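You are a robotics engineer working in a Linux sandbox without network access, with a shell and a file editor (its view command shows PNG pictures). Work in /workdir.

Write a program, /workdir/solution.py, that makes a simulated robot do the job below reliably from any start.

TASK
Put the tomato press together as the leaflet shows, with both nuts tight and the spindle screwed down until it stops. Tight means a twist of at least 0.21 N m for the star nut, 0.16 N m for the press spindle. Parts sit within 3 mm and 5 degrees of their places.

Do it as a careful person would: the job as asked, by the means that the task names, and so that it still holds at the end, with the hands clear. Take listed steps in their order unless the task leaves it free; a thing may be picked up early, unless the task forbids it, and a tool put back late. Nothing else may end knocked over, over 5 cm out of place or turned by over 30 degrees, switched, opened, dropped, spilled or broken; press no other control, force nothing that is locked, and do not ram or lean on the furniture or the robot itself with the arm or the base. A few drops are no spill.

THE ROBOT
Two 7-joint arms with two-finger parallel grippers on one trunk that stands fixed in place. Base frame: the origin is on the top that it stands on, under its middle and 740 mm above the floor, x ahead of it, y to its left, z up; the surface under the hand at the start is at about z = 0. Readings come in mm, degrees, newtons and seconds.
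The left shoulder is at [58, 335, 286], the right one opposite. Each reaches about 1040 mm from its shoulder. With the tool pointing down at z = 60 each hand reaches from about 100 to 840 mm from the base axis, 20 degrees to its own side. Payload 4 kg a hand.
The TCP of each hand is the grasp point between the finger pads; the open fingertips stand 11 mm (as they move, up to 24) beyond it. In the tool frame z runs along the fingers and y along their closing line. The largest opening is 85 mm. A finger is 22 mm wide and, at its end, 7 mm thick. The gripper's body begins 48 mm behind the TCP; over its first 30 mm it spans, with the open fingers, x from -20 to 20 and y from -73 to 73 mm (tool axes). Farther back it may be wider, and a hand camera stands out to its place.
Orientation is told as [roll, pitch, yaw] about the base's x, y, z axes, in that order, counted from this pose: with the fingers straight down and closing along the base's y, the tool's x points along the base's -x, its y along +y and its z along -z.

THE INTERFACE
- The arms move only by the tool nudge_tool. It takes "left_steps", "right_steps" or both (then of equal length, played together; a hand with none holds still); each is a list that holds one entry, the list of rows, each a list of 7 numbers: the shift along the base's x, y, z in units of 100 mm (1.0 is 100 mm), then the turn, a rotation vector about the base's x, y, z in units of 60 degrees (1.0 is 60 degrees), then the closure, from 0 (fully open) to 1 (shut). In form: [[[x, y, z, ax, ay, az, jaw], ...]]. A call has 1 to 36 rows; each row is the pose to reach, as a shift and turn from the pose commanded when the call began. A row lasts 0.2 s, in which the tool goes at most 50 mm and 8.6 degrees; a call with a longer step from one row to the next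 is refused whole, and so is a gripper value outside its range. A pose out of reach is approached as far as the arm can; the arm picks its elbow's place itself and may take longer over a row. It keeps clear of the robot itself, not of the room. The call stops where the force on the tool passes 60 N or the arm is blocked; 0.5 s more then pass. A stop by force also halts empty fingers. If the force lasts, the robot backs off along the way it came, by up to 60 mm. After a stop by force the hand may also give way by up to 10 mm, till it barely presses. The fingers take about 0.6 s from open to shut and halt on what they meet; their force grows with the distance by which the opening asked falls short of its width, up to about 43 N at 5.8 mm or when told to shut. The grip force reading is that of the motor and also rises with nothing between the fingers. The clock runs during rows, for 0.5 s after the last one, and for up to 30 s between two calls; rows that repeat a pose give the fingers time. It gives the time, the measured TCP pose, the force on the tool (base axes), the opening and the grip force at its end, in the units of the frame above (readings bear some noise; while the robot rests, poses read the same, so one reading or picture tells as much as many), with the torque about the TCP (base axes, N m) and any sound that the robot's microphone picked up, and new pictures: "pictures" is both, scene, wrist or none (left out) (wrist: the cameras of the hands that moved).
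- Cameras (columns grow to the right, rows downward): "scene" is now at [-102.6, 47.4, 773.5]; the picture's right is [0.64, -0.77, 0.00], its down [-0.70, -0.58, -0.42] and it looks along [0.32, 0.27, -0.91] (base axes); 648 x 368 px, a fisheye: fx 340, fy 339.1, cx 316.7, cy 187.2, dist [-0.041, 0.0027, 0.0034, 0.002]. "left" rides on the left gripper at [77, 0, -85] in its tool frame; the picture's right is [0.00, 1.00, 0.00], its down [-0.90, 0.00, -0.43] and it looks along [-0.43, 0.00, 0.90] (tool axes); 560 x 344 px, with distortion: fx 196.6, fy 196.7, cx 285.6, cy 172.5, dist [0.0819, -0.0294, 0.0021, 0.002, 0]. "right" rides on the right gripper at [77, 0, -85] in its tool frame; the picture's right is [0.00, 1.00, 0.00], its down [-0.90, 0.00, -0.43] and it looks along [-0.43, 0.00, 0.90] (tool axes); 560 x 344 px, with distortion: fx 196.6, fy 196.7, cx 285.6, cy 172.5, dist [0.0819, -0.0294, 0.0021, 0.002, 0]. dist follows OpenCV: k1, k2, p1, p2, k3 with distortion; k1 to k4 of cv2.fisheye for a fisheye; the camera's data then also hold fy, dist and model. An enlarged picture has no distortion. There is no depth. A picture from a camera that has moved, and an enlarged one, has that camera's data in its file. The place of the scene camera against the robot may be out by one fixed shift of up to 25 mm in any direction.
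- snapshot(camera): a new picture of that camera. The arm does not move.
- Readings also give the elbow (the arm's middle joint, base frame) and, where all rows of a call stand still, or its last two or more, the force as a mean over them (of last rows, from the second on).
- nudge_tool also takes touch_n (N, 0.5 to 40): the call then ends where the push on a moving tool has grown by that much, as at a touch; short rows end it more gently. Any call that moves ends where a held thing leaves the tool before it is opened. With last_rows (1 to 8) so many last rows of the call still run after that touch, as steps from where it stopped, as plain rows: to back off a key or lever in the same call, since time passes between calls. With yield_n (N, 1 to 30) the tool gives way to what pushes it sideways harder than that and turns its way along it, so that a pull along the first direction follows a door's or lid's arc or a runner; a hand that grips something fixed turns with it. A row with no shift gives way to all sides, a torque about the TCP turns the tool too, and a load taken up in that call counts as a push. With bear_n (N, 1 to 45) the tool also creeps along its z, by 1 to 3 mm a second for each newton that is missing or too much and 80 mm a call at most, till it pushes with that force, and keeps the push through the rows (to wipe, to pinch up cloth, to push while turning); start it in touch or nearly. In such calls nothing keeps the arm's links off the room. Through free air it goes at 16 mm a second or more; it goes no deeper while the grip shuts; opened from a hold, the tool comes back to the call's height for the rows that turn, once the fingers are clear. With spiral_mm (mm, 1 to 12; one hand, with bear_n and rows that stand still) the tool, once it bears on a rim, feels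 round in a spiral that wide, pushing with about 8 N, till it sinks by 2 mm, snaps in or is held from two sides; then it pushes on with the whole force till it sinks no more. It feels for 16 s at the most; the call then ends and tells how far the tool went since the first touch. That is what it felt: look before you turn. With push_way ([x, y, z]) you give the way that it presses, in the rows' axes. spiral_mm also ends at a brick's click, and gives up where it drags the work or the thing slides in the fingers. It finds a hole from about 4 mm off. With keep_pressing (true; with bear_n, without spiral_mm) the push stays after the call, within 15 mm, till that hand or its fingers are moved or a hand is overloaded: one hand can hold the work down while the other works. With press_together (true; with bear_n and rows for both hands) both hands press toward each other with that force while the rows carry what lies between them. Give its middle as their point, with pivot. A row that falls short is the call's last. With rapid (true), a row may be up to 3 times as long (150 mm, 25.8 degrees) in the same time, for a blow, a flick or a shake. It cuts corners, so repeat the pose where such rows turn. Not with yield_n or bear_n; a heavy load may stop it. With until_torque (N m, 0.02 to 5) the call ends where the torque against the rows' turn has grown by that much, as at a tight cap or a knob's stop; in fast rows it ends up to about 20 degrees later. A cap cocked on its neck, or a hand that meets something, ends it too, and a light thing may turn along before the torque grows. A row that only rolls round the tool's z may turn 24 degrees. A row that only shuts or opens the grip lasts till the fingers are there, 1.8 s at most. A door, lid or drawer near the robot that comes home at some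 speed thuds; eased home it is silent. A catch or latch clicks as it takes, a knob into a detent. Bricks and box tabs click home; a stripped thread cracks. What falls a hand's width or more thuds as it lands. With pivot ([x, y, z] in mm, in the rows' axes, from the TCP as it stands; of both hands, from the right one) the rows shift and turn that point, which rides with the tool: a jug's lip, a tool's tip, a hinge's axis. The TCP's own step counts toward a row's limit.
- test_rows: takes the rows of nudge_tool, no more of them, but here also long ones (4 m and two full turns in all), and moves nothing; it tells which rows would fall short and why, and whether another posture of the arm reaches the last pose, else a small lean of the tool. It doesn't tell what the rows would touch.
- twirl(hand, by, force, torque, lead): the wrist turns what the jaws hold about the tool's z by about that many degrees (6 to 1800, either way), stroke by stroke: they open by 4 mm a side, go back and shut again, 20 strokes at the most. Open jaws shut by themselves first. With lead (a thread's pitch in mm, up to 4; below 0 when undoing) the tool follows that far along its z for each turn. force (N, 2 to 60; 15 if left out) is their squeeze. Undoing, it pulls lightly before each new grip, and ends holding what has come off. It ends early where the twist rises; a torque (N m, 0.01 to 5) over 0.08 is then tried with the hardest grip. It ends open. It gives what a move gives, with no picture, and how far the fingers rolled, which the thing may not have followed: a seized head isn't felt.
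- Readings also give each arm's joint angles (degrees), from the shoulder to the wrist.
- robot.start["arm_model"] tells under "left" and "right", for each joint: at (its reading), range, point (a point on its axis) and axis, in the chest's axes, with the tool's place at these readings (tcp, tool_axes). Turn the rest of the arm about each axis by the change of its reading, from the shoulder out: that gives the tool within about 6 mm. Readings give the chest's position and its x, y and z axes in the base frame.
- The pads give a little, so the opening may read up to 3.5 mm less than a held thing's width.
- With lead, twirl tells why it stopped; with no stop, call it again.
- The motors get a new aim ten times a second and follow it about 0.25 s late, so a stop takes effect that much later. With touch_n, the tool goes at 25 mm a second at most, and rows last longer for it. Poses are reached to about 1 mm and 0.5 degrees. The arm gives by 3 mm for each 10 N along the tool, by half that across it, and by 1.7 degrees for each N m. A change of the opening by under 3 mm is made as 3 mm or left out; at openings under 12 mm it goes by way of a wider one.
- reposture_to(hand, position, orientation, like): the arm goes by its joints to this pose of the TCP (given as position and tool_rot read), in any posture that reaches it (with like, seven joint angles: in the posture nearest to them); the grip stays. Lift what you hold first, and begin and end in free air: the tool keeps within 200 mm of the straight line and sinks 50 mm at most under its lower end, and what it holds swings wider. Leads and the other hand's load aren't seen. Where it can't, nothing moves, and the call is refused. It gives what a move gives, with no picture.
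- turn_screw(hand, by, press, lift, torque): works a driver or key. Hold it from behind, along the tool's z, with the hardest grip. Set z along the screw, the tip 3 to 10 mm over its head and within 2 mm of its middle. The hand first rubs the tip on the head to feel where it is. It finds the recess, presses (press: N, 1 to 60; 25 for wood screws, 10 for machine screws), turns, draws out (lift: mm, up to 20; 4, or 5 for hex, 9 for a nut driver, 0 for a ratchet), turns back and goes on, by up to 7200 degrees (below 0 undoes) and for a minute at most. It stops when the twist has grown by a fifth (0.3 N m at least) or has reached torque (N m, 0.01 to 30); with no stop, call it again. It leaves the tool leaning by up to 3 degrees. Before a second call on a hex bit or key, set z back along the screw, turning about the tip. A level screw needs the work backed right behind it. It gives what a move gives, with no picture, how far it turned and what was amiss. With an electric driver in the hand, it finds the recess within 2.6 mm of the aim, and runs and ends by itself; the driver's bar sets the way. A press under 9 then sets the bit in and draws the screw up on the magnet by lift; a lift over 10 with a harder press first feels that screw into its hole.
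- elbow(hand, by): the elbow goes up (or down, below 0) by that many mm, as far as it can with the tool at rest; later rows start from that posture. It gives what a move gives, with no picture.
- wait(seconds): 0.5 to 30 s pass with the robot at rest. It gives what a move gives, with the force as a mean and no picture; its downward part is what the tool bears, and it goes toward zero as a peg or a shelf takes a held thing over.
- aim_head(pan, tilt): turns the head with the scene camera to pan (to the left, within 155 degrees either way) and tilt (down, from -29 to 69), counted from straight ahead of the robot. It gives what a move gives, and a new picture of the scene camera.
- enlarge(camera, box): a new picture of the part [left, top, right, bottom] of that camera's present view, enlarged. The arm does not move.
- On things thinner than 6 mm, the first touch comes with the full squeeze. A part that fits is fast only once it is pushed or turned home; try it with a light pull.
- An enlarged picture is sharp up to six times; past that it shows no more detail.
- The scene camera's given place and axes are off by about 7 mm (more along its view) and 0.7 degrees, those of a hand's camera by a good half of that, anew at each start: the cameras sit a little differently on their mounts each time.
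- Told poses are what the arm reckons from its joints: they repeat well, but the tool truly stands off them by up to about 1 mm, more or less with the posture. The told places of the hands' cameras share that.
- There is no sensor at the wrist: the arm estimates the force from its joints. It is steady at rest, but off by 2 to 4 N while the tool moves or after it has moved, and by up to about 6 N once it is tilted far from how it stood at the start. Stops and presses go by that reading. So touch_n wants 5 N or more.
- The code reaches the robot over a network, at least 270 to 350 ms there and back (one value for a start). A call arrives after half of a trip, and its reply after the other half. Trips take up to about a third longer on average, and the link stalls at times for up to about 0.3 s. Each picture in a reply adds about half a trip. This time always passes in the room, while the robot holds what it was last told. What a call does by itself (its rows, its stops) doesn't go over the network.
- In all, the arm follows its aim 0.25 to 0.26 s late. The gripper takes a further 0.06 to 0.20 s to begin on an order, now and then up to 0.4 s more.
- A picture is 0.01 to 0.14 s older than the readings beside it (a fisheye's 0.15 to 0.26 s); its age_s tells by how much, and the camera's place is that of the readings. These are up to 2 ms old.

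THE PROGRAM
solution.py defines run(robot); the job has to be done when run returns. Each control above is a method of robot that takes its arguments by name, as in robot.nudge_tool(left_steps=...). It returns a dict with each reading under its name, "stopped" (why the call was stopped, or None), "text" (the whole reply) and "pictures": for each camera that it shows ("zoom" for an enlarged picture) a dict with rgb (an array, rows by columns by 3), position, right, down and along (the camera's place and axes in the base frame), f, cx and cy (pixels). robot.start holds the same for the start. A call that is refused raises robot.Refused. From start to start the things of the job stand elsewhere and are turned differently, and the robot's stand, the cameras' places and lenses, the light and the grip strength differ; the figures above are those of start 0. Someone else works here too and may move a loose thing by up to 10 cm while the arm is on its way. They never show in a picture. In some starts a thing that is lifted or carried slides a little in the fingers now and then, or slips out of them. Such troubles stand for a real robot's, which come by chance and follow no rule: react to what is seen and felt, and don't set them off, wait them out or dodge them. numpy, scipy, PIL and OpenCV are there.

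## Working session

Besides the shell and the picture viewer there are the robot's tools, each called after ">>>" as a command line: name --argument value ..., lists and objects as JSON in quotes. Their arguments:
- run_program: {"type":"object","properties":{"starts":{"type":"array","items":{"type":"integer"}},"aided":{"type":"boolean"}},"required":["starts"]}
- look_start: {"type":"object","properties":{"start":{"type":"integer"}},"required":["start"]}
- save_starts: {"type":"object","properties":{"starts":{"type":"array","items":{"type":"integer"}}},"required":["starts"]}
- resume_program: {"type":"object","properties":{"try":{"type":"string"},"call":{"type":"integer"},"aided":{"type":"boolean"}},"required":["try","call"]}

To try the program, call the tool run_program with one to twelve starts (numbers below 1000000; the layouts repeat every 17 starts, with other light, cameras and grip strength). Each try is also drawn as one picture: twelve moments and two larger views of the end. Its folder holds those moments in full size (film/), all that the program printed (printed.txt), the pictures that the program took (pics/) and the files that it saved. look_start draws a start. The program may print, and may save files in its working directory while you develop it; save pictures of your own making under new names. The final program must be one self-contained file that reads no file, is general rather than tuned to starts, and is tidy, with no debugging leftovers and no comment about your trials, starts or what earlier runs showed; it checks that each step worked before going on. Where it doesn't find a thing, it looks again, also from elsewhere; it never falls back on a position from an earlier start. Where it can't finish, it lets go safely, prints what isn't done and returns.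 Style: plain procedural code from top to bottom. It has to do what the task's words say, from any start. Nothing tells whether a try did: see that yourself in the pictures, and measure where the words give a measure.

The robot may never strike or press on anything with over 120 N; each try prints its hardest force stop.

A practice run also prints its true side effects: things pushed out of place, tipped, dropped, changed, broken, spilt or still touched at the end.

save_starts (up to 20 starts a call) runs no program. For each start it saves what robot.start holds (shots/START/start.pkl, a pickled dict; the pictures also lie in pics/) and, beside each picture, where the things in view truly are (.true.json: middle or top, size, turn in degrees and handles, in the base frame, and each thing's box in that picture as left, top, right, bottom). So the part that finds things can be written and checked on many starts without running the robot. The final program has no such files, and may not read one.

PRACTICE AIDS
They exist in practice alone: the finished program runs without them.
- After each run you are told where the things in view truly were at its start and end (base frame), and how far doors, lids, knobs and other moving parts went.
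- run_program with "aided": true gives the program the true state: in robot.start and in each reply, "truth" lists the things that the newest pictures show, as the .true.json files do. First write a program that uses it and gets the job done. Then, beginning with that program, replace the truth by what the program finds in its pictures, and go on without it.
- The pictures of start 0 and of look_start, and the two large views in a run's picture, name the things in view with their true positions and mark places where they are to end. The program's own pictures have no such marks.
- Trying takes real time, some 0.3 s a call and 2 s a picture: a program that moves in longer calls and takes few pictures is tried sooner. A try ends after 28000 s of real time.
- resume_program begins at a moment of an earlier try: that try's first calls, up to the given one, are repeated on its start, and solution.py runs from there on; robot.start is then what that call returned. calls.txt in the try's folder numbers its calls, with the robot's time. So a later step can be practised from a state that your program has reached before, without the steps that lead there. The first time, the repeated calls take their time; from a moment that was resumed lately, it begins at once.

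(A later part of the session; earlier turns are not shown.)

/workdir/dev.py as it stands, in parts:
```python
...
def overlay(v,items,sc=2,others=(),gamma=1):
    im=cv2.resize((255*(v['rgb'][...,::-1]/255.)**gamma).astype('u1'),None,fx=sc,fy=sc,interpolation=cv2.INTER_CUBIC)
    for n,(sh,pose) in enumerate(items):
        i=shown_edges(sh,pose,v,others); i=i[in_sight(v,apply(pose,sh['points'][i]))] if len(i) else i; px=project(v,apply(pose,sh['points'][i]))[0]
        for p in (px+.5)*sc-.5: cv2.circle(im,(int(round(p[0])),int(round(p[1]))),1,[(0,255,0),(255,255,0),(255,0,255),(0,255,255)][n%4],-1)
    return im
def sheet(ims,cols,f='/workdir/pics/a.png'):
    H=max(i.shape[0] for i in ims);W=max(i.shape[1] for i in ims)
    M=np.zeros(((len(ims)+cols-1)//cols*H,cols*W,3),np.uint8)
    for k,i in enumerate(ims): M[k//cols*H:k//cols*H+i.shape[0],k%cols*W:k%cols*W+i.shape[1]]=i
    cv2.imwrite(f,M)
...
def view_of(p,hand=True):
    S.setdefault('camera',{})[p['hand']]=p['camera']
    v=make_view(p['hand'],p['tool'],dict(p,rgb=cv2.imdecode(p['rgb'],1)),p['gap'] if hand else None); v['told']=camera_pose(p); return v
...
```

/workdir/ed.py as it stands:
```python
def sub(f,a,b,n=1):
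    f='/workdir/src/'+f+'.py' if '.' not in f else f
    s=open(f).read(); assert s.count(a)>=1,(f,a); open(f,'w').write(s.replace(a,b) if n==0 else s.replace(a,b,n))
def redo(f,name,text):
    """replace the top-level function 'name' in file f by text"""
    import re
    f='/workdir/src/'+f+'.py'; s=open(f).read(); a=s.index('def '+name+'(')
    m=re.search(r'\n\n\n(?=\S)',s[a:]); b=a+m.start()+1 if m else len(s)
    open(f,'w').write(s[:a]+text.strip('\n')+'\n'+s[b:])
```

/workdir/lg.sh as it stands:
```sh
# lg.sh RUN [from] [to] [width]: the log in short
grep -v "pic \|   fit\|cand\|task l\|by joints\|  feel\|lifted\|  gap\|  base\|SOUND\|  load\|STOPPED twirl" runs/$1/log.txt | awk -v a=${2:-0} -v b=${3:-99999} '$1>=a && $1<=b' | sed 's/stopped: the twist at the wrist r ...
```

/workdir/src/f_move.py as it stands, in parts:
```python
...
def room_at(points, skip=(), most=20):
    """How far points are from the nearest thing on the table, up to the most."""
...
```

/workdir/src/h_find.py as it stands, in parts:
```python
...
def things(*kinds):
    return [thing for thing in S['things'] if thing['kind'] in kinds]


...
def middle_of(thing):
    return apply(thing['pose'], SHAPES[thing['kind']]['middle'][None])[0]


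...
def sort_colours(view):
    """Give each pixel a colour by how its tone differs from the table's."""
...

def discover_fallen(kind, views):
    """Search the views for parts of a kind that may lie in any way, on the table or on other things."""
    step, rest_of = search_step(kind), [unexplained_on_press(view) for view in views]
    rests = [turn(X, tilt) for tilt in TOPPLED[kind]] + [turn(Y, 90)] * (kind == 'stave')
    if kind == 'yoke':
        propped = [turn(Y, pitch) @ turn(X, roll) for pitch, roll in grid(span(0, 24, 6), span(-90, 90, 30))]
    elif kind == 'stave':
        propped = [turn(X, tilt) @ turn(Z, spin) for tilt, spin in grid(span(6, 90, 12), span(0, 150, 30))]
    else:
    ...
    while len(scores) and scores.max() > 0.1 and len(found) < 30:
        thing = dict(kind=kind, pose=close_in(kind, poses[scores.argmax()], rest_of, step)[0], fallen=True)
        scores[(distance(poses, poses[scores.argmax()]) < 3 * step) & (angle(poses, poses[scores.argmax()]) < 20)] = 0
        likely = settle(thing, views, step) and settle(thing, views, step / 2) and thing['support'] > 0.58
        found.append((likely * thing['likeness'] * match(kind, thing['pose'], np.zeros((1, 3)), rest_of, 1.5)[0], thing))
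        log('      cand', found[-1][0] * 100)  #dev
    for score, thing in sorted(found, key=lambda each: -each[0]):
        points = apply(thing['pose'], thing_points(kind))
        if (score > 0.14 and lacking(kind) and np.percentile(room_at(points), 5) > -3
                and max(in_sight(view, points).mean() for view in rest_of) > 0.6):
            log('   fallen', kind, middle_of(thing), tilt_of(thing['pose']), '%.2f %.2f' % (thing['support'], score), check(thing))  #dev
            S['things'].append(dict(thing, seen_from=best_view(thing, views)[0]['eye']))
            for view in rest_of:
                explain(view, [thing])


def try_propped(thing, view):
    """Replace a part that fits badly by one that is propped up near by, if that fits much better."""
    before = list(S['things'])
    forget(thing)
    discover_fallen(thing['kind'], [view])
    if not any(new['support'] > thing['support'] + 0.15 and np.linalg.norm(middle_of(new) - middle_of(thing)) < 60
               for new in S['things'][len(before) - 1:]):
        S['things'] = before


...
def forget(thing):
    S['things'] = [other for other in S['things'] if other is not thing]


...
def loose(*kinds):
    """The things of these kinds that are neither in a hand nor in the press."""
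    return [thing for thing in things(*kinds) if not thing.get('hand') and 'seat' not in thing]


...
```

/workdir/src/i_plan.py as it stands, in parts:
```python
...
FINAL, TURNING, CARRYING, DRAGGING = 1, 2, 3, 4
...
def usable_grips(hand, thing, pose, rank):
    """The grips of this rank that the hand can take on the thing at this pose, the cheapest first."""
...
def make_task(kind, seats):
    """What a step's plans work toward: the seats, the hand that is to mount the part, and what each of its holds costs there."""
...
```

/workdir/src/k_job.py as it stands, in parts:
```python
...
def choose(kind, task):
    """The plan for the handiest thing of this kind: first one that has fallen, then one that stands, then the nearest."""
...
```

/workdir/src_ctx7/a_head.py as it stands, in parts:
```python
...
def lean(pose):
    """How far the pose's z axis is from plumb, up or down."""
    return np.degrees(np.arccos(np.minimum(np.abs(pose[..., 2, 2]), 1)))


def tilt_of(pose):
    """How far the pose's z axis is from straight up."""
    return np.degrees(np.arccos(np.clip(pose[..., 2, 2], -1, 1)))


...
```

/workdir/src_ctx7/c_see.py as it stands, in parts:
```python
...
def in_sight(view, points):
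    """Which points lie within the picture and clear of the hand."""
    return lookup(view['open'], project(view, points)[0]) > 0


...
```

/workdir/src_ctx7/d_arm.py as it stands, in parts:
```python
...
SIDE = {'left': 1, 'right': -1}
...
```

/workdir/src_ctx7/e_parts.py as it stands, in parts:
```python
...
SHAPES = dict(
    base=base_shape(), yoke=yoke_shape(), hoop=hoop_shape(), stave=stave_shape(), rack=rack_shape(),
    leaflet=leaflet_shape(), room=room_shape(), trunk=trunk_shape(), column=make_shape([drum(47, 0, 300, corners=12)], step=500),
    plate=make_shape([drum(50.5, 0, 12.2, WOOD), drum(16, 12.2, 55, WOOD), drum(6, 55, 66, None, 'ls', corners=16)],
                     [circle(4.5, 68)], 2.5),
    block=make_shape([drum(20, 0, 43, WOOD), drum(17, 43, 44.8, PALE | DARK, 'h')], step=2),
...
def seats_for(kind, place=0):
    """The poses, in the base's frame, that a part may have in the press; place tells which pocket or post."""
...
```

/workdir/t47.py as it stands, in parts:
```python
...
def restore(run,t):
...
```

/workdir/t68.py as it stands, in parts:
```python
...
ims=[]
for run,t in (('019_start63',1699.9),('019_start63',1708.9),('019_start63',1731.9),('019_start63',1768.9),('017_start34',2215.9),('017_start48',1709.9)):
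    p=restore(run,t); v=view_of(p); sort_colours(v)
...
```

```bash
cd /workdir; cat src/i_plan.py
```

```text
# ---------------------------------------------------------------- choosing grips and places

# a grip may mount a thing, stand it up, only carry it, or only press on it to drag it
FINAL, TURNING, CARRYING, DRAGGING = 1, 2, 3, 4
APPROACH = 40.0
TWIRL_ROLL = 85.0


def grips_at(point, up, closing, leans, width, rank, cost=0.0):
    """Grips from the side 'up' whose pads reach down to the point, leaning about the closing line."""
    found = []
    for side, a in grid([1, -1], leans):
        along = turn(closing, a)[:3, :3] @ -up
        pose = shift(*(point + up * (8 * np.cos(np.radians(a)) + 11 * abs(np.sin(np.radians(a)))) - along * (fingertip(width) - 8)))
        pose[:3, :3] = np.c_[np.cross(side * closing, along), side * closing, along]
        found.append(dict(pose=pose, hold=pose, width=width, rank=rank, cost=cost + (a / 50) ** 2))
    return found


def stave_grips():
    grips = []
    for end, face in grid([1, -1], [1, -1]):
        for place, cost in ((34, 0.0), (18, 0.3)):
            for up, closing, depth, width in ((Y, X, -3.8, 32), (X, Y, -9, 10)):
                point = depth * face * up + end * place * Z
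                toward = np.cross(face * up, end * Z) @ closing
                grips += grips_at(point, face * up, closing, toward * np.array([33, 44, 55]), width, TURNING, cost - 0.5)
                grips += grips_at(point, face * up, closing, toward * np.array([-30, -15, 0, 18]), width, CARRYING, 0.5 - cost)
    for end in (1, -1):
        for place, closing, width in ((0, Z, 36), (0, X, 2), (25, Z, 2), (-25, Z, 2), (25, X, 2), (-25, X, 2)):
            grips += grips_at(np.array([0, 6 * end, place]), end * Y, closing, [0, 25, -25, 45, -45], width, DRAGGING, abs(place) / 25 - width / 60)
        grips += grips_at(28 * end * Z, end * Z, Y, [0, 15, -15], 10, FINAL)
        grips += grips_at(28 * end * Z, end * Z, Y, [35, -35], 10, CARRYING)
        grips += grips_at(28 * end * Z, end * Z, X, [0, 20, -20, 40, -40], 32, CARRYING)
    return grips


def yoke_grips():
    """A skew grip rolls the yoke flat against the pads, so it then holds it like the level one."""
    grips = []
    for side in (1, -1):
        grips += grips_at(np.array([30 * side, 0, 38]), Z, Y, [0, 15, -15], 22.6, FINAL)
        grips += grips_at(np.array([115 * side, 0, 1.2]), Z, X, [56, -56, 63, -63], 70, TURNING)
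        for x in (30, 62):
            level = grips_at(np.array([x * side, 0, 38]), Z, Y, [0, 20, -20, 40, -40], 22.6, CARRYING, x / 30)
            grips += level + [dict(grip, pose=shift(0, 0, 48) @ turn(X, a) @ shift(0, 0, -48) @ grip['pose'], width=26, cost=grip['cost'] + abs(a) / 6)
                              for grip in level for a in (12, -12, 21, -21)]
    return grips


def round_grips(kind, closing):
    """The grips on a round part with this closing line."""
    if kind == 'hoop':
        return [grip for side in (1, -1) for leans, rank in (([0], FINAL), ([25, -25], CARRYING))
                for grip in grips_at(64.7 * side * closing + 4 * Z, Z, closing, leans, 19.5, rank)]
    # how deep the pads reach, from the top (1) or from the bottom (-1), with which leans, and the width there
    table = dict(plate=[(24, 1, [0, 20], 32, FINAL), (24, 1, [40], 32, CARRYING), (24, 1, [65, 75], 32, TURNING)],
                 block=[(16, 1, [0, 20], 40, FINAL), (10, 1, [40, 52], 40, TURNING), (35, -1, [40, 52, 75], 40, CARRYING)],
                 nut=[(10, 1, [0], 29, FINAL), (6, 1, [15], 29, CARRYING), (3, 1, [30, 45], 29, TURNING), (21, -1, [45, 75], 29, CARRYING)],
                 spindle=[(56, 1, [0], 53, FINAL), (72, -1, [50, 60], 53, TURNING)])
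    return [grip for height, side, leans, width, rank in table[kind]
            for grip in grips_at(height * Z, side * Z, closing, sorted({*leans, *np.negative(leans)}), width, rank)]


@functools.cache
def grips_on(kind):
    """All grips on a kind of part. A grip's pose is that of the tool in the part's frame as it closes, its hold that afterward."""
    if kind in ('stave', 'yoke'):
        return stave_grips() if kind == 'stave' else yoke_grips()
    grips = [grip for closing in ring(1.0, 0, 24)[:12] for grip in round_grips(kind, closing)]
    if kind == 'spindle':
        up = turn(X, -LYING)[:3, 2]
        level = (grips_at(64.4 * Z - 8 * up, up, X, [-40, -20, 0, 20, 40], 53, CARRYING)
                 + grips_at(33 * Z - 9 * up, up, X, [-40, -20, 0, 20, 40], 12, CARRYING, 1))
        grips += [dict(grip, pose=turn(Z, a) @ grip['pose'], hold=turn(Z, a) @ grip['pose'], cost=grip['cost'] + abs(a) / 25)
                  for grip in level for a in (0, 24, -24)]
    return grips


def hand_costs(hand, tools, opening, skip):
    """What it costs to bring the hand to each of these poses along its fingers; 999 where it can't be."""
    costs = np.full(len(tools), 999.0)
    index = np.flatnonzero((tools[:, 2, 2] < -0.25) & (apply(tools, grid([-11, 11], [-opening / 2, opening / 2], [fingertip(opening)]))[..., 2].min(1) > -1.5))
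    room = np.full(len(index), 30.0)
    for back in (0, APPROACH):
        if len(index):
            room = np.minimum(room, hand_room(hand, tools[index] @ shift(0, 0, -back), opening, skip) - back / 10)
            index, room = index[room > 0.5], room[room > 0.5]
    if len(index):
        poses = np.vstack([tools[index], shift(0, 0, APPROACH) @ tools[index], tools[index] @ shift(0, 0, -APPROACH)])
        reach = postures(hand, poses)[1].reshape(3, -1).max(0)
        costs[index] = reach + 2 * np.maximum(0, 1 - room / 14) ** 2
    failures = sum(np.exp(-(distance(tools, tool) / 70) ** 2 - (angle(tools, tool) / 35) ** 2) for tool in S['shunned'])
    return np.where(failures > 1.9, 999, costs + 3 * failures)


def usable_grips(hand, thing, pose, rank):
    """The grips of this rank that the hand can take on the thing at this pose, the cheapest first."""
    spin = turn(Z, heading(pose[2, :3]) - 90 if thing['kind'] in ROUND and lean(pose) > 10 else 0)
    grips = [dict(grip, pose=spin @ grip['pose'], hold=spin @ grip['hold']) for grip in grips_on(thing['kind']) if grip['rank'] == rank]
    skews = [abs(pose[2, :3] @ grip['pose'][:3, 1]) for grip in grips]
    found = []
    for spare, most in [(0, 0.42)] if rank == DRAGGING else [(11, 0.42), (6, 0.8 if pose is thing['pose'] and thing.get('fallen') else 0.42)]:
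        for width in {grip['width'] for grip, skew in zip(grips, skews) if skew < most}:
            some = [grip for grip, skew in zip(grips, skews) if skew < most and grip['width'] == width]
            costs = hand_costs(hand, pose @ np.array([grip['pose'] for grip in some]), width + spare, [thing])
            found += [dict(grip, opening=width + spare, cost=grip['cost'] + cost) for grip, cost in zip(some, costs) if cost < 99]
        if found:
            break
    return sorted(found, key=lambda grip: grip['cost'])


def way_out(hand, thing, grip):
    """Shifts that free a gripped thing: straight up, or first out from under what is above it. None if there are none."""
    pose = thing['pose']
    ways = ring(1.0, 0, 8, heading(pose[:3, 2]))[[0, 4, 2, 6, 1, 3, 5, 7]]
    tight = min(load_room(hand, thing, pose[None])[0], 0) - 1.0
    for slide in [np.zeros(3), *(25 * ways), *(50 * ways[:2]), *(80 * ways[:2])]:
        corners = [slide + 1.5 * Z, slide + APPROACH * Z]
        steps = [corners[0] * part for part in span(0, 1, 0.2)] + [corners[0] + z * Z for z in span(0, APPROACH, 6)]
        poses = np.array([shift(*step) @ pose for step in steps])
        if (load_room(hand, thing, poses).min() > tight and hand_room(hand, poses @ grip['pose'], grip['width'], [thing]).min() > 0
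                and postures(hand, poses[-1:] @ grip['pose'])[1][0] < 99):
            return corners if slide.any() else corners[1:]
    return None


def roll_costs(hand, start, tools):
    """A price on long ways and long turns of the wrist."""
    first, lasts = to_polar(hand, start), to_polar(hand, tools)
    return np.abs(lasts[:, 5] - first[5]) / 400 + distance(start, tools) / 700


def wound_back(hand, kind, place, roll=TWIRL_ROLL):
    """The tool plumb over this place, low around a threaded part, and rolled so that it has room to screw it in."""
    bearing, reach = to_polar(hand, shift(*place) @ DOWN)[:2]
    width = grips_on(kind)[0]['width']
    return from_polar(hand, [[bearing, reach, THREADS[kind]['tips'] + fingertip(width), 0, 0, roll]])[0]


def seat_costs(hand, kind, hold, width, seats, skip):
    """What it costs the hand to set a part, so held, on each of these seats in the press."""
    tools = press_pose() @ seats @ hold
    costs = hand_costs(hand, tools, width + 6, skip)
    if kind in THREADS:
        strokes = np.array([wound_back(hand, kind, (press_pose() @ seats[0])[:3, 3], roll) for roll in (TWIRL_ROLL, -TWIRL_ROLL)])
        costs += postures(hand, strokes)[1].max() + np.abs(to_polar(hand, tools)[:, 5] - TWIRL_ROLL) / 100
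    return costs


def best_seat(hand, thing, grip, start, seats):
    """Of the seats in the press, the cheapest for a thing held by this grip, and its cost."""
    costs = seat_costs(hand, thing['kind'], grip['hold'], grip['width'], seats, [thing]) + roll_costs(hand, start, press_pose() @ seats @ grip['hold'])
    return seats[costs.argmin()], costs.min()


def make_task(kind, seats):
    """What a step's plans work toward: the seats, the hand that is to mount the part, and what each of its holds costs there."""
    holds = {hold_key(grip): grip for grip in grips_on(kind) if grip['rank'] == FINAL}
    tasks = []
    for hand, extra in (('left', 0), ('right', 4)):
        costs = {key: seat_costs(hand, kind, grip['hold'], grip['width'], seats, loose(kind)).min() for key, grip in holds.items()}
        tasks.append(dict(seats=seats, fitter=hand, costs=costs, cost=extra + min(costs[key] + holds[key]['cost'] for key in holds)))
        if tasks[0]['cost'] < 4:
            break
    return min(tasks, key=lambda task: task['cost'])


def hold_key(grip):
    """What a grip has in common with those that differ only by a turn about the part's own axis."""
    return tuple(np.round(grip['hold'][2], 1))


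def free_spots(hand, thing):
    """Bare places on the table near this arm and well away from the trunk, and the room around each."""
    spots = np.vstack([ring(r, 0, int(r / 5.5)) for r in span(230, 680, 35)])
    spots = np.r_[arm_foot(hand), 0] + spots[SIDE[hand] * heading(spots) > -85]
    spots = spots[on_table(spots, 70) & (np.linalg.norm(spots, axis=1) > 280) & (SIDE[hand] * spots[:, 1] > -130)]
    room = np.min([room_at(spots + z * Z, [thing], 110) for z in (4, 45, 100)], 0)
    return spots, np.minimum(room, clutter_room(spots))


def next_cost(thing, pose, rank, task):
    """What it would cost the mounting hand to go on from this pose of a thing with a grip of this rank."""
    grips = usable_grips(task['fitter'], thing, pose, rank)
    return min((grip['cost'] + (task['costs'][hold_key(grip)] if rank == FINAL and task['costs'] else 0) for grip in grips), default=999)


def best_spot(hand, thing, grip, start, rank, task):
    """A free place to set a thing down so that the mounting hand then has a grip of this rank: the pose and its cost."""
    kind, radius, hold = thing['kind'], SHAPES[thing['kind']]['radius'], grip['hold']
    side = dict(spindle=LYING, yoke=86, plate=129).get(kind, 90)
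    tilts = [side, -side] if rank == TURNING or kind == 'spindle' else [0, 180] if kind == 'stave' else [0]
    axis = unit(hold[:3, 1] * [1, 1, 0]) if kind in ROUND else np.eye(3)[np.abs(hold[:3, 1]).argmax()]
    rests = np.array([resting(kind, turn(Z, yaw) @ turn(axis, tilt)) for yaw, tilt in grid(span(0, 340, 20), tilts)])
    rests = rests[((rests @ hold)[:, 2, 2] < -0.25)]
    spots, room = free_spots(task['fitter'], thing)
    spots, room = spots[room > min(radius, 45)], room[room > min(radius, 45)]
    if not len(rests) or not len(spots):
        return None, 999
    poses = np.tile(rests, (len(spots), 1, 1))
    poses[:, :3, 3] += np.repeat(spots, len(rests), 0)
    costs = roll_costs(hand, start, poses @ hold) + distance(poses, press_pose()) / 700 + np.repeat(1 - room / 110, len(rests)) * 2
    # an arm has the most freedom at middling distances, with its fingers leaning outward farther out and inward nearer
    polar = to_polar(hand, poses @ hold)
    costs += (polar[:, 5] / 170) ** 4 + ((polar[:, 1] - 450 + 4 * polar[:, 4]) / 250) ** 2
    costs += ((np.linalg.norm(poses[:, :2, 3] - arm_foot(task['fitter']), axis=1) - 430) / 250) ** 2
    costs += 1.5 * np.maximum(0, (220 - from_edges(poses[:, :3, 3])) / 100) ** 2
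    costs += 1.5 * (from_rod(press_pose()[:3, 3], start[:3, 3] * [1, 1, 0], poses[:, :3, 3] * [1, 1, 0]) < 120)
    order, found = costs.argsort()[:1500], []
    for batch in np.array_split(order, max(1, len(order) // 100)):
        corners = apply(poses[batch], SHAPES[kind]['corners'])
        batch = batch[on_table(corners, 25).all(1) & (clutter_room(corners).min(1) > 12) & (load_room(hand, thing, poses[batch]) > 12)]
        total = costs[batch] + hand_costs(hand, poses[batch] @ hold, grip['opening'], [thing])
        found += [(total[n] + next_cost(thing, poses[batch[n]], rank, task), batch[n]) for n in total.argsort()[:4] if total[n] < 99]
        if sum(cost < 99 for cost, _ in found) > 2:
            break
    cost, best = min(found, default=(999, 0))
    return (poses[best] if cost < 99 else None), cost


def right_way_up(thing):
    """Whether a part lies so that one grip may take it and mount it."""
    if thing['kind'] == 'stave':
        return lean(thing['pose']) < 45
    return tilt_of(thing['pose']) < (110 if thing['kind'] == 'spindle' else 30)


def plan_move(hand, thing, task):
    """How to take a thing a step toward the task's seats, or with none just elsewhere.

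    The plan has a grip and an aim: the rank of grip that the thing is set down for, or None if it is mounted.
    """
    aims = [(FINAL, TURNING), (TURNING, TURNING), (TURNING, CARRYING), (FINAL, CARRYING)]
    if right_way_up(thing):
        aims = [(None, FINAL)] * (hand == task['fitter'] and bool(task['costs'])) + [(FINAL, FINAL), (FINAL, CARRYING), (FINAL, TURNING)]
    for aim, rank in aims:
        plans = []
        grips = [grip for grip in usable_grips(hand, thing, thing['pose'], rank) if aim or task['costs'][hold_key(grip)] < 99]
        for grip in grips[:12 if aim else None]:
            if plans and (len(plans) >= (1 if aim else 4) or grip['cost'] > plans[0]['cost']):
                break
            shifts, tool = way_out(hand, thing, grip), thing['pose'] @ grip['pose']
            if shifts is not None:
                cost = (best_spot(hand, thing, grip, tool, aim, task) if aim else best_seat(hand, thing, grip, tool, task['seats']))[1]
                cost += grip['cost'] + roll_costs(hand, tool_pose(hand), tool[None])[0] + 0.5 * len(shifts)
                plans += [dict(hand=hand, thing=thing, grip=grip, aim=aim, task=task, cost=cost)] * int(cost < 99)
        if plans:
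            return min(plans, key=lambda plan: plan['cost'])
    return None


def plan_drag(hand, thing, task):
    """How to drag a lying stave to where the fingers have room beside it."""
    pose = thing['pose']
    grips = usable_grips(hand, thing, pose, DRAGGING)[:6]
    if not grips:
        return None
    slides = np.vstack([ring(length, 0, 16) for length in (20, 40, 70, 110)])
    paths = np.array([[shift(*part * slide) @ pose for part in span(0, 1, 1 / 12)] for slide in slides])
    room = load_room(hand, thing, paths.reshape(-1, 4, 4)).reshape(len(slides), -1)
    farther = np.linalg.norm(paths[:, -1, :2, 3] - arm_foot(hand), axis=1) - np.linalg.norm(pose[:2, 3] - arm_foot(hand))
    costs = farther / 50 + np.linalg.norm(slides, axis=1) / 60 - room[:, -1] / 10
    free = np.flatnonzero((room.min(1) > min(room[0, 0], 3) - 1) & on_table(paths[:, -1, :3, 3], 45))
    plans = []
    for n in sorted(free, key=lambda n: costs[n]):
        grip = next((grip for grip in grips if hand_costs(hand, paths[n, ::3] @ grip['pose'], grip['opening'], [thing]).max() < 99), None)
        if grip:
            then = usable_grips(hand, thing, paths[n, -1], TURNING) or usable_grips(hand, thing, paths[n, -1], CARRYING)
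            cost = costs[n] + grip['cost'] + (then[0]['cost'] + (then[0]['rank'] == CARRYING) if then else 9)
            plans.append(dict(hand=hand, thing=thing, grip=grip, aim=DRAGGING, task=task, slide=slides[n], cost=cost))
    return min(plans, key=lambda plan: plan['cost'], default=None)


def plan_clearing(hand, thing, task):
    """How to take away another part that keeps the hand from this one."""
    for other in neighbours(thing):
        if other['kind'] in TOPPLED and other['kind'] != thing['kind'] and 'seat' not in other:
            forget(other)
            helps = plan_move(hand, thing, task)
            S['things'].append(other)
            plan = helps and plan_move(hand, other, dict(task, fitter='left', costs=None))
            if plan:
                return plan
    return None


def nut_costs():
    return np.array([make_task('nut', seats_for('nut', place))['cost'] for place in (0, 1)])


def plan_shift(place, lengths):
    """How to slide the press, by this one of its posts, the shortest way to where a hand can turn both nuts."""
    base = things('base')[0]
    pose, press, plans = base['pose'], [base] + S['seated'], []
    post = seats_for('nut', place)[0, :3, 3] * [1, 1, 0] + 62 * Z
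    grips = [grip for closing in ring(1.0, 0, 12)[:6] for grip in grips_at(post, Z, closing, [0, 15, -15, 30, -30], 18, DRAGGING)]
    holds = np.array([grip['pose'] for grip in grips])
    reach = {hand: hand_costs(hand, pose @ holds, 40, []) + [grip['cost'] - SIDE[hand] for grip in grips] for hand in SIDE}
    for length in lengths:
        for slide in ring(length, 0, 16):
            path = np.array([shift(*part * slide) @ pose for part in (0.25, 0.5, 0.75, 1)])
            points = apply(path, thing_points('base'))
            if on_table(points, 10).all() and min(room_at(points, press).min(), clutter_room(points).min()) > 4:
                move_press(path[-1])
                cost = nut_costs().sum()
                for hand in SIDE if cost < 99 else ():
                    costs = reach[hand] + np.max([hand_costs(hand, step @ holds, 40, press) for step in path[1::2]], 0)
                    plans += [dict(hand=hand, grip=grips[costs.argmin()], slide=slide, cost=8 * cost + costs.min())] * int(costs.min() < 99)
                move_press(pose)
        if plans:
            return min(plans, key=lambda plan: plan['cost'])
    return None
```

```bash
cd /workdir; cat t47.py; cat > t69.py <<'E'
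from t47 import *
import dev
def mlog(*a):
    if 'fallen' in a[0]: print('   ',*[np.round(x,2) if isinstance(x,(float,np.ndarray)) else x for x in a],end='')
dev.log=mlog; dev.check=lambda t:''
src=open('src/h_find.py').read()
i=src.index('def discover_fallen'); j=src.index('def try_propped')
code=src[i:j].replace("        if (score > 0.14","        if score>0.14: print('  C',np.round(middle_of(thing)),round(tilt_of(thing['pose'])),round(score,2),round(thing['support'],2),np.round(np.percentile(room_at(points),[0,5,15]),1),round(max(in_sight(view, points).mean() for view in rest_of),2))\n        if (score > 0.14")
exec(code,dev.__dict__)
ims=[]
for run,t in (('019_start63',1699.9),('019_start63',1708.9),('019_start63',1731.9),('019_start63',1768.9)):
    p=restore(run,t); v=view_of(p); sort_colours(v)
    for th in loose('spindle'): forget(th)
    t0=time.time(); dev.discover_fallen('spindle',[v]); print('\n',t,p['tag'],'cpu',round(time.time()-t0,1))
    ims.append(overlay(v,[(SHAPES[t['kind']],t['pose']) for t in loose('spindle')+things('column')],1.2))
sheet(ims,2)
E
python3 t69.py; grep -n "column" src/*.py | head -20
```

```text
from dev import *
def restore(run,t):
    R=records(run); p=[p for p in R if p['t']<=t][-1]; setup(int(run.split('start')[1]))
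    S.update(things=p['things'],table=p['table'],seated=[t for t in p['things'] if 'seat' in t],shunned=[],rods=dict(left=[],right=[]),active='left',spout=np.zeros(3),clutter=np.full((MAP_SIZE,MAP_SIZE),99,np.float32))
    for h in SIDE:
        S['read'][h+'_joint angles']=p['q'][h]; T=forward(h,p['q'][h][None])[0][0]
        S['read'][h+'_position']=T[:3,3]; S['read'][h+'_tool_rot']=Rotation.from_matrix(T[:3,:3]@DOWN[:3,:3]).as_euler('xyz',degrees=True)
        S['held'][h]=next((t for t in p['things'] if t.get('hand')==h),None)
    S['read'][p['hand']+'_finger_gap']=p['gap']; S['jaw']=dict(left=1-p['gap']/85,right=1.0); S['read'][OTHER_HAND[p['hand']]+'_finger_gap']=0
    note_rest(OTHER_HAND[p['hand']]); S['camera'][p['hand']]=p['camera']
    return p
if __name__=='__main__':
    restore('013_start21',1195)
    th=[t for t in loose('stave') if lean(t['pose'])<10][0]
    for pl in (7,8,9):
      for g in usable_grips('left',th,th['pose'],FINAL)[:3]:
        tools=press_pose()@seats_for('stave',pl)@g['pose']; tools=tools[tools[:,2,2]<0]
        print(pl,'lean',lean(g['pose']).round(),to_polar('left',tools)[:,[1,3,4,5]].round().tolist(),'room',hand_room('left',tools,16,[th]),hand_room('left',tools@shift(0,0,-40),16,[th]),postures('left',tools)[1],postures('left',shift(0,0,40)@tools)[1])
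  C [ 53. 284.  18.] 72 0.18 0.75 [-16.8 -10.5  -0.4] 0.24
  C [ 43. 280.  18.] 72 0.14 0.75 [-9.7 -4.7  6.1] 0.26

 1699.9 hunt cpu 10.3
  C [ 47. 279.  18.] 72 0.16 0.73 [-12.1  -4.9   7.1] 0.46

 1708.9 hunt cpu 9.8
  C [ 52. 257.  37.] 180 0.25 0.84 [ 1.5  4.7 13.6] 0.87
       fallen spindle [ 52.2  257.12  37.  ] 180.0 0.84 0.25   C [ 52. 257.  37.] 180 0.25 0.88 [0. 0. 0.] 0.0
  C [ 52. 257.  37.] 180 0.23 0.88 [-0. -0.  0.] 0.0
  C [ 52. 257.  37.] 180 0.23 0.88 [-0.1 -0.   0. ] 0.0
  C [ 52. 257.  37.] 180 0.23 0.88 [0. 0. 0.] 0.0
  C [ 52. 257.  37.] 180 0.22 0.88 [-0.2 -0.2  0. ] 0.0
  C [ 52. 257.  37.] 180 0.21 0.85 [0. 0. 0.] 0.0
  C [ 52. 257.  37.] 180 0.2 0.85 [0. 0. 0.] 0.0
  C [ 52. 257.  37.] 180 0.2 0.88 [-0.2 -0.1  0. ] 0.0
  C [ 52. 257.  37.] 180 0.19 0.87 [-0.3 -0.2  0. ] 0.0
  C [ 52. 257.  37.] 180 0.18 0.89 [-0.1 -0.   0. ] 0.0

 1731.9 examine cpu 11.5
  C [ 52. 257.  37.] 180 0.33 0.83 [ 1.4  4.5 13.3] 0.57
  C [ 52. 257.  37.] 180 0.33 0.82 [ 1.5  4.7 14.7] 0.58
  C [ 52. 257.  37.] 180 0.33 0.82 [ 1.5  4.8 14.7] 0.58
  C [ 52. 257.  37.] 180 0.31 0.81 [ 1.5  4.5 15.2] 0.58
  C [ 52. 257.  37.] 180 0.31 0.82 [ 1.5  5.3 13.4] 0.58
  C [ 52. 257.  37.] 180 0.3 0.82 [ 1.5  5.3 13.1] 0.58
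  C [ 52. 257.  37.] 180 0.3 0.8 [ 1.5  4.5 13.2] 0.57

 1768.9 examine cpu 9.4
src/c_see.py:145:        rows, columns = np.indices(slope.shape, np.float32)
src/c_see.py:147:            clear *= slope >= cv2.remap(slope, columns + side * np.cos(across), rows + side * np.sin(across), cv2.INTER_LINEAR)
src/c_see.py:160:    """Rows and columns of the points, moved by each of the shifts."""
src/c_see.py:175:    rows, columns = pixel_table(view, points, shifts)
src/c_see.py:176:    shown = view['open'][rows, columns]
src/c_see.py:177:    clear = edge_maps(view, int(np.clip(round(slop), 1, 12)))[np.round(heading(way) / 22.5).astype(int) % 8, rows, columns]
src/c_see.py:192:    rows, columns = pixel_table(view, points, shifts)
src/c_see.py:193:    shown = view['open'][rows, columns]
src/c_see.py:194:    return (((view['colour'][rows, columns] & colours) > 0) * shown).sum(1) / np.maximum(shown.sum(1), 1)
src/e_parts.py:109:    leaflet=leaflet_shape(), room=room_shape(), trunk=trunk_shape(), column=make_shape([drum(47, 0, 300, corners=12)], step=500),
src/f_move.py:86:    column = from_rod(links[2], np.r_[arm_foot(hand), 0], np.r_[arm_foot(hand), 300]) - 47
src/f_move.py:87:    return np.minimum(room.min(1), column.min(1)) - 50
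src/h_find.py:159:    columns, rows = np.round(project(view, points[shown])[0]).astype(int).T
src/h_find.py:160:    found = view['colour'][rows, columns]
src/k_job.py:47:    S['things'] = [dict(kind='trunk', pose=np.eye(4))] + [dict(kind='column', arm=hand, pose=shift(*arm_foot(hand))) for hand in SIDE]
```

```bash
cd /workdir; cat > /tmp/e.py <<'E'
from ed import *
sub('h_find',"for view in rest_of) > 0.6):","for view in rest_of) > 0.4):")
E
PYTHONPATH=/workdir python3 /tmp/e.py; cat dev.py | head -30; python3 t69.py | grep -v "0.0$"
```

```text
import json,pickle,glob,sys,time,os
for _f in sorted(glob.glob('/workdir/'+os.environ.get('SRC','src')+'/[a-y]_*.py')): exec(compile(open(_f).read(),_f,'exec'))
job_survey=survey
np.set_printoptions(precision=2,suppress=True,linewidth=170)
MOUNT=np.eye(4); MOUNT[:3,:3]=np.array([[0,1,0],[-.9028,0,-.43],[-.43,0,.9028]]).T; MOUNT[:3,3]=77,0,-85
def rawview(p,rgb,fix=np.eye(4),opening=85.2):
    cam=np.eye(4); cam[:3,:3]=np.array([p['right'],p['down'],p['along']]).T; cam[:3,3]=p['position']
    c=cam@fix
    v=dict(told=cam,eye=c[:3,3],axes=c[:3,:3],f=p['f'],centre=np.array([p['cx'],p['cy']])-.5,tone=tones(rgb),rgb=rgb)
    v['open']=np.pad(np.ones((340,556),np.uint8),2)
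    if opening is not None: v['open']&=~covered(v,[(hand_solids(opening)[:7],c@inv(MOUNT))],3)
    return v
def loadview(f,fix=np.eye(4),opening=85.2):
    return rawview(json.load(open(f[:-4]+'.json')),cv2.imread(f)[...,::-1].copy(),fix,opening)
def setfix(v,fix):
    c=v['told']@fix; v['eye']=c[:3,3]; v['axes']=c[:3,:3]
def overlay(v,items,sc=2,others=(),gamma=1):
    im=cv2.resize((255*(v['rgb'][...,::-1]/255.)**gamma).astype('u1'),None,fx=sc,fy=sc,interpolation=cv2.INTER_CUBIC)
    for n,(sh,pose) in enumerate(items):
        i=shown_edges(sh,pose,v,others); i=i[in_sight(v,apply(pose,sh['points'][i]))] if len(i) else i; px=project(v,apply(pose,sh['points'][i]))[0]
        for p in (px+.5)*sc-.5: cv2.circle(im,(int(round(p[0])),int(round(p[1]))),1,[(0,255,0),(255,255,0),(255,0,255),(0,255,255)][n%4],-1)
    return im
def sheet(ims,cols,f='/workdir/pics/a.png'):
    H=max(i.shape[0] for i in ims);W=max(i.shape[1] for i in ims)
    M=np.zeros(((len(ims)+cols-1)//cols*H,cols*W,3),np.uint8)
    for k,i in enumerate(ims): M[k//cols*H:k//cols*H+i.shape[0],k%cols*W:k%cols*W+i.shape[1]]=i
    cv2.imwrite(f,M)
def plane(v,o,a,b,ur,vr,s,gs=10,gamma=1):
    U,V=np.meshgrid(np.arange(ur[0],ur[1],1/s),np.arange(vr[0],vr[1],1/s))
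    im=lookup(v['rgb'][...,::-1].copy(),project(v,np.array(o)+U[...,None]*np.array(a)+V[...,None]*np.array(b))[0])
  C [ 53. 284.  18.] 72 0.18 0.75 [-16.8 -10.5  -0.4] 0.24
  C [ 43. 280.  18.] 72 0.14 0.75 [-9.7 -4.7  6.1] 0.26

 1699.9 hunt cpu 9.9
  C [ 47. 279.  18.] 72 0.16 0.73 [-12.1  -4.9   7.1] 0.46

 1708.9 hunt cpu 9.5
  C [ 52. 257.  37.] 180 0.25 0.84 [ 1.5  4.7 13.6] 0.87

 1731.9 examine cpu 11.3
  C [ 52. 257.  37.] 180 0.33 0.83 [ 1.4  4.5 13.3] 0.57

 1768.9 examine cpu 8.6
```

View /workdir/pics/a.png

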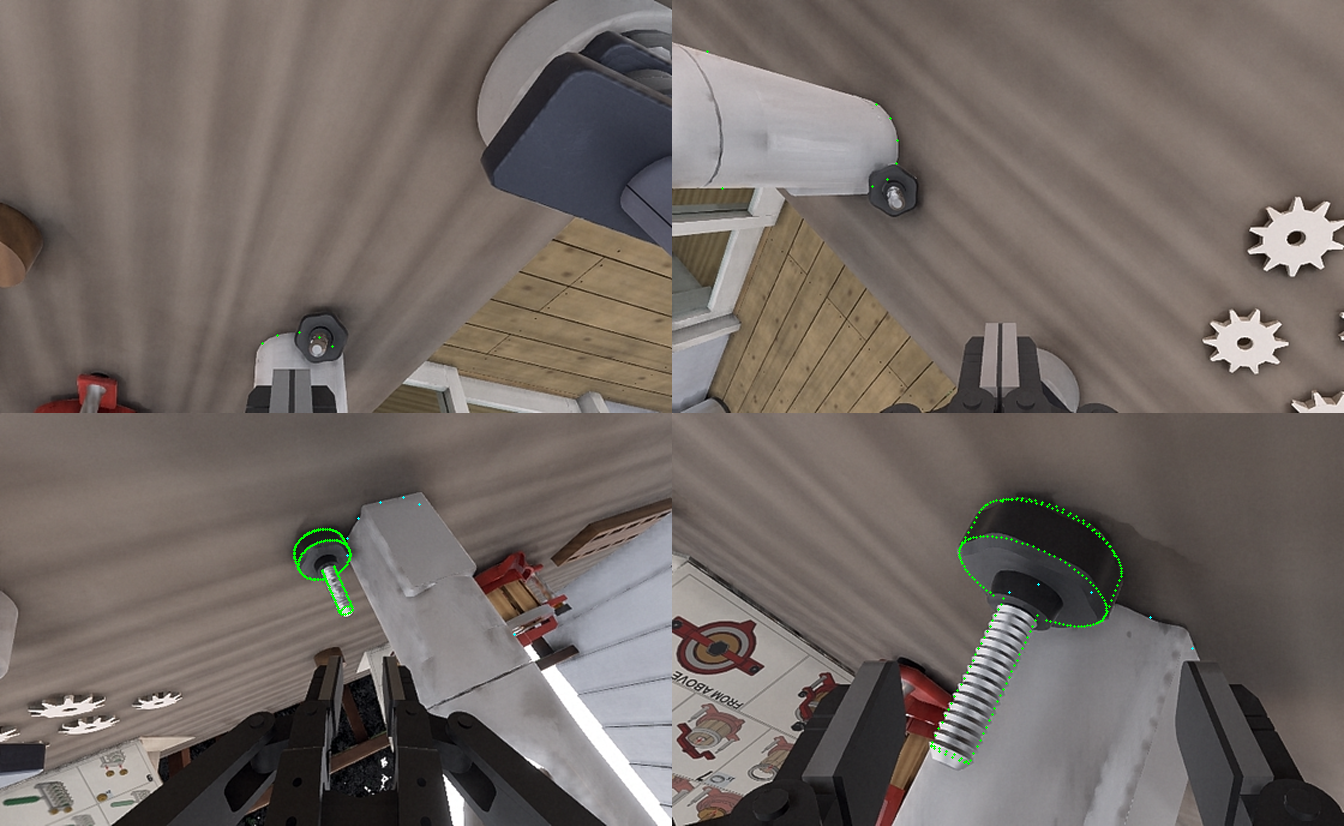

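```bash
cd /workdir; cat > t70.py <<'E'
from t47 import *
import dev
dev.log=lambda *a:None; dev.check=lambda t:''
p=restore('019_start63',1731.9); v=view_of(p); sort_colours(v)
for th in loose('spindle'): forget(th)
discover_fallen('spindle',[v]); th=loose('spindle')[0]; print(middle_of(th),tilt_of(th['pose']))
task=make_task('spindle',seats_for('spindle',0))
for h in SIDE:
    for r in (FINAL,TURNING,CARRYING): 
        g=usable_grips(h,th,th['pose'],r); print(h,r,len(g),[round(x['cost'],1) for x in g[:4]])
pl=choose('spindle',task)
print(pl and (pl['hand'],pl['aim'],pl['cost'],pl['grip']['width'],lean(th['pose']@pl['grip']['pose'])))
# in the open
for x,y in ((300,300),(120,240),(60,250),(60,410),(135,330),(450,600)):
    th['pose'][:2,3]=x,y
    pl=choose('spindle',task)
    print(x,y,pl and (pl['hand'],pl['aim'],round(pl['cost'],1),pl['grip']['width'],round(lean(th['pose']@pl['grip']['pose']))))
E
python3 t70.py; sed -n 1,155p src/e_parts.py
```

```text
[ 52.2  257.12  37.  ] 180.0
left 1 0 []
left 2 0 []
left 3 0 []
right 1 0 []
right 2 0 []
right 3 2 [np.float64(2.4), np.float64(4.1)]
('right', 2, np.float64(7.177472965578085), 12, np.float64(68.40000000319714))
300 300 ('left', 1, np.float64(8.5), 53, 60)
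120 240 ('right', 2, np.float64(6.2), 53, 60)
60 250 ('right', 2, np.float64(8.2), 53, 60)
60 410 None
135 330 ('right', 2, np.float64(6.8), 53, 60)
450 600 None


# ---------------------------------------------------------------- the things

FLOOR = 18.0  # the inside of the base, above the table
POCKET = 61.2  # from the base's middle to that of a pocket
POST = 135.0  # from the base's middle to a post
POST_TOP = 88.2
TABLE_DEPTH = 814.0
STRETCH = 1300.0  # the length of table, from the wall, that the press's parts are laid out on


def circle(radius, z, corners=16, x=0.0):
    return closed(ring(radius, z, corners) + x * X), Z


def base_shape():
    """x runs along the posts and the spout points along -y."""
    solids = [drum(92, 0, 32, None, '', corners=24), drum(72, 32, 42, None, '', corners=10),
              cuboid(-20, 20, -114, -88, 0, 31, None, '')]
    lines = [(ring(radius, 32.3, 24, -75)[:-1], Z) for radius in (92.3, 87.7)] + [circle(73.7, 42.5, 10)]
    for k in range(10):
        outer, tab = np.array([[67.5, -18, 42.5], [67.5, 18, 42.5]]), closed(oblong(52, 54.9, -13.2, 13.2, 42.4))
        lines += [(apply(turn(Z, 18 + 36 * k), polygon), Z) for polygon in (outer, tab)]
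    for side in (1, -1):
        solids += [cuboid(side * 92, side * 151, -22.4, 22.4, 0, 13.6, None, 'h'),
                   drum(9, 13.6, POST_TOP, None, 'sh', side * POST, 16), drum(3.9, POST_TOP, 112.1, None, 'sh', side * POST, 12)]
        lines.append((np.array([[side * 23.3, -87, 32.3], [side * 9.5, -113, 32.3]]), Z))
    tops = np.vstack([ring(80, 32.5, 16), ring(35, 42.5, 8), grid([-140, -110, 110, 140], [-14, 14], [14])])
    return make_shape(solids, lines, spots=[(tops, Z, RED)])


def yoke_shape():
    solids, lines = [drum(15.8, 39, 64, RED, corners=24)], [circle(7.7, 64)]
    for side in (1, -1):
        solids += [cuboid(side * 96, side * 150, -13.1, 13.1, 0, 11.8, RED),
                   slab([(side * x, z) for x, z in ((84, 0), (98, 0), (88, 49), (78, 55.5), (78, 40))], 11.3, RED),
                   slab([(side * x, z) for x, z in ((10, 40), (78, 40), (78, 55.5), (10, 59.8))], 11.3, RED, 'lh')]
        lines.append(circle(4.3, 11.8, 12, side * POST))
    return make_shape(solids, lines, 3)


def hoop_shape():
    """Segments of a ring; only the round edges show."""
    outer, inner = closed(ring(74.3, 0, 24)), closed(ring(55.5, 0, 24))
    sections = [np.array([a + 12 * Z, b, b + 16 * Z, a + 16 * Z]) for a, b in zip(inner, outer)]
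    shape = make_shape([drum(74, 0, 16, corners=48)], [circle(55.5, 16, 48)], spots=[(ring(65, 16, 20), Z, PALE | DARK)])
    return dict(shape, solids=[loft(a, b) for a, b in zip(sections[:-1], sections[1:])])


def stave_shape():
    """x runs across its width and z along its length. The ends are tapered, from shoulders that show only faintly."""
    body = cuboid(-16, 16, -5, 5, -46, 46, WOOD, 's')
    ends = [loft(oblong(-16, 16, -5, 5, side * 46), oblong(-14.2, 14.2, -3.2, 3.2, side * 50), edges='sh') for side in (1, -1)]
    lines = []
    for end in ends:
        for (a, b), flat, taper in zip(zip(end['low'], np.roll(end['low'], -1, 0)), body['normals'], end['normals']):
            lines += [(np.array([a, b]), flat, taper), (np.array([0.64 * a + 0.36 * b, 0.36 * a + 0.64 * b]), flat)]
    return dict(make_shape([body] + ends, lines, 1.0, most=22), solids=[cuboid(-15.9, 15.9, -4.9, 4.9, -48, 48)])


def rack_shape():
    slots = [(closed(oblong(x - 17.2, x + 17.2, y - 6, y + 6, 26)), Z) for x, y in grid(span(-96, 96, 48), [-30, 30])]
    return make_shape([cuboid(-121.7, 121.7, -48, 48, 0, 26, BROWN)], slots)


def leaflet_shape():
    """The board leans back along x from its front edge."""
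    board = np.array([[0, -210, 1], [0, 210, 1], [143, 210, 265], [143, -210, 265.0]])
    margin = np.array([[143 * part, y, 265 * part] for part, y in grid([0.06, 0.35, 0.65, 0.94], [-195, -105, 0, 105, 195])])
    return make_shape([slab([(-3, 0), (195, 0), (146, 280)], 213, None, '')], [(closed(board), Z)], 8, [(margin, Z, PALE | DARK)])


def room_shape():
    """From the table's rear corner at the wall: x runs to the railing and y into the wall."""
    outline = oblong(0, TABLE_DEPTH, -1900, 0, 0)[[0, 3, 2, 1]]
    wall, railing = cuboid(-1500, 1500, 0, 900, -100, 2000, None, ''), cuboid(TABLE_DEPTH + 15, TABLE_DEPTH + 200, -3000, 0, -100, 320, None, '')
    return make_shape([wall, railing], [(outline + 0.5 * Z, Z)], 20)


def trunk_shape():
    mast = loft(oblong(-45, 25, -18, 18, 110), oblong(-190, -50, -25, 25, 850))
    return make_shape([drum(54, 0, 85, corners=16), cuboid(-125, 72, -33, 33, 80, 115), mast], step=500)


def knob_shape():
    low, shoulder, top = lobed(27, 2.7, 6, 58), lobed(27, 2.7, 6, 70.7), lobed(24.3, 2.45, 6, 74)
    solids = [drum(6.6, 1.5, 58, None, 's', corners=24), loft(low, shoulder, True, None, 'ls'), loft(shoulder, top, True, None, 'lh')]
    return make_shape(solids, [(closed(ring(6.0, 0, 72)), Z)], 1.6)


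def star_shape():
    solids = [drum(8.5, 0, 8, None, 'ls', corners=16), drum(13.5, 8.2, 22, None, ''), loft(lobed(15, 1.4, 8, 8.2), lobed(15, 1.4, 8, 22), True)]
    return make_shape(solids, [circle(4, 22)], 1.0)


def finger_marks():
    """Edges of the open gripper that its own camera sees."""
    marks = [[[11, 44, 6], [11, 44, -26.5], [11, 49.1, -26.5], [11, 49.1, 7.3], [11, 44, 7.3]],
             [[-11, 42.6, 6], [-11, 42.6, -20]], [[7, 42.6, 11.1], [-6, 42.6, 11.1]],
             [[11, 0, -51], [11, 7.8, -48.9], [11, 15.1, -48.9], [11, 15.1, -51.4]],
             closed(ring(1.33, 0, 8))[:, [2, 0, 1]] + [11, 33.7, -53.5]]
    return make_shape([cuboid(-1, 1, -1, 1, -200, -199, None, '')],
                      [(np.array(mark, float) * [1, side, 1], X) for mark in marks for side in (1, -1)], 1.5)


SHAPES = dict(
    base=base_shape(), yoke=yoke_shape(), hoop=hoop_shape(), stave=stave_shape(), rack=rack_shape(),
    leaflet=leaflet_shape(), room=room_shape(), trunk=trunk_shape(), column=make_shape([drum(47, 0, 300, corners=12)], step=500),
    plate=make_shape([drum(50.5, 0, 12.2, WOOD), drum(16, 12.2, 55, WOOD), drum(6, 55, 66, None, 'ls', corners=16)],
                     [circle(4.5, 68)], 2.5),
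    block=make_shape([drum(20, 0, 43, WOOD), drum(17, 43, 44.8, PALE | DARK, 'h')], step=2),
    holder=make_shape([drum(30, 0, 35, BROWN)], [circle(7.5, 35)], 3),
    nut=make_shape([drum(8.5, 0, 8, None, 'ls', corners=16), drum(9.7, 6.8, 8, None, '', corners=16), drum(14.3, 8, 22, DARK)],
                   [circle(3.9, 22, 12)], 1.5),
    spindle=make_shape([drum(6, 0, 50, None, 'ls', corners=16), drum(10, 50, 57.4, None, '', corners=12),
                        drum(25.7, 57.4, 71.4, DARK), drum(23, 71.4, 74, DARK, 'h')], step=2))
LOBED = dict(spindle=knob_shape(), nut=star_shape())  # with their lobes, which tell when they are held close to the camera


def resting(kind, rotation, support=0.0):
    """The pose of a thing so turned, with its middle over the origin and its lowest point at the support's height."""
    middle = apply(rotation, SHAPES[kind]['middle'][None])[0]
    return shift(-middle[0], -middle[1], support - apply(rotation, SHAPES[kind]['corners'])[:, 2].min()) @ rotation


# for each kind: a colour that it shows at a point, and the turn after which it looks the same
SIGNS = dict(base=(RED, (80, 0, 32), 360), yoke=(RED, (40, 0, 55), 180), rack=(BROWN, (0, 0, 26), 180),
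             plate=(WOOD, (0, 0, 12), 0), hoop=(PALE | DARK, (65, 0, 16), 0), block=(WOOD | PALE, (0, 0, 30), 0),
             holder=(BROWN, (17, 0, 35), 0), spindle=(DARK, (0, 0, 64), 360), nut=(DARK, (0, 0, 15), 0),
             stave=(WOOD, (0, 0, 0), 180))
# the ways a kind may rest, if not just upright on the table: its tilt about x and the height of its support
LYING = 71.6
RESTS = dict(spindle=[(LYING, 0), (0, 4)], stave=[(90, 0), (90, 12), (90, 26), (0, 0)])
# the tilts at which a part may come to rest on the bare table after a fall
TOPPLED = dict(plate=[0, 129], block=[0, 90, 180], stave=[0, 90, 180], hoop=[0], yoke=[0, 86], nut=[0, 54, 90, 180], spindle=[LYING, 180])
ROUND = ('plate', 'block', 'hoop', 'holder', 'nut', 'spindle')
COUNTS = dict(base=1, yoke=1, rack=1, plate=1, hoop=1, block=1, holder=1, spindle=1, nut=2, stave=10)

MAP_SIZE = 420  # the table's map, in cells of 5 mm
CELLS = grid(np.arange(MAP_SIZE) * 5 - 700, np.arange(MAP_SIZE) * 5 - 700, [0])

ENTRY = dict(plate=23, block=13, stave=23, hoop=12, yoke=24, nut=3, spindle=3)  # how far over its seat a part first meets the press
# the thread's pitch, the twist (N m) that leaves it safely tight, the part's height in the end and that of the fingertips that turn it
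THREADS = dict(nut=dict(pitch=1.25, torque=0.32, end=POST_TOP + 12, tips=110), spindle=dict(pitch=4.0, torque=0.26, end=FLOOR + 107.5, tips=180))


def seats_for(kind, place=0):
    """The poses, in the base's frame, that a part may have in the press; place tells which pocket or post."""
    if kind == 'stave':
        return np.array([turn(Z, 18 + 36 * place) @ shift(POCKET, 0, FLOOR + 50) @ turn(Z, yaw) @ turn(X, tilt)
                         for yaw, tilt in grid([90, 270], [0, 180])])
    x, z = dict(plate=(0, FLOOR), block=(0, FLOOR + 57), hoop=(0, FLOOR + 86), yoke=(0, POST_TOP),
                nut=(POST * (1 - 2 * place), 109), spindle=(0, POST_TOP + 62))[kind]
    return np.array([shift(x, 0, z) @ turn(Z, yaw) for yaw in range(0, 360, 180 if kind == 'yoke' else 15)])
```

```bash
cd /workdir; sh lg.sh 019_start60 440 600 170 | head -90
```

```text
445 fallen stave [105.2 919.8 15.2] 89.8 0.88 0.46 
456 gone nut [377.7 118.9 11. ] shown 0.50 own 0.00 bare 1.00
456 gone hoop [199.3 332.8 8. ] shown 1.00 own 0.75 bare 0.25
456 new hoop score 0.42
456 fallen stave [106. 921. 15.4] 89.6 0.92 0.44 
468 fallen stave [106.7 920.8 14.6] 90.3 0.97 0.39 
480 fallen stave [106.4 920.5 15. ] 90.3 0.94 0.39 
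491 fallen stave [106.4 920.3 14.5] 89.5 0.95 0.47 
502 fallen stave [106.6 920.5 14.5] 89.6 0.92 0.41 
515 fallen stave [106.4 920.6 14.8] 89.6 0.95 0.48 
527 fallen stave [106.8 920.1 14.5] 89.5 0.96 0.42 
539 fallen stave [106.3 920.5 15.1] 90.3 0.95 0.42 
554 fallen stave [107.4 920.5 12.9] 90.7 0.99 0.53 
564 fallen stave [106.5 920.7 15.1] 89.7 0.96 0.41 
576 fallen stave [106.7 920.3 14.5] 89.7 0.96 0.44 
592 gone rack [204.4 896.7 13. ] shown 0.51 own 0.38 bare 0.08
592 pick stave left [107. 920.3 12.6] aim 1 lean 40.2 open 43 
```

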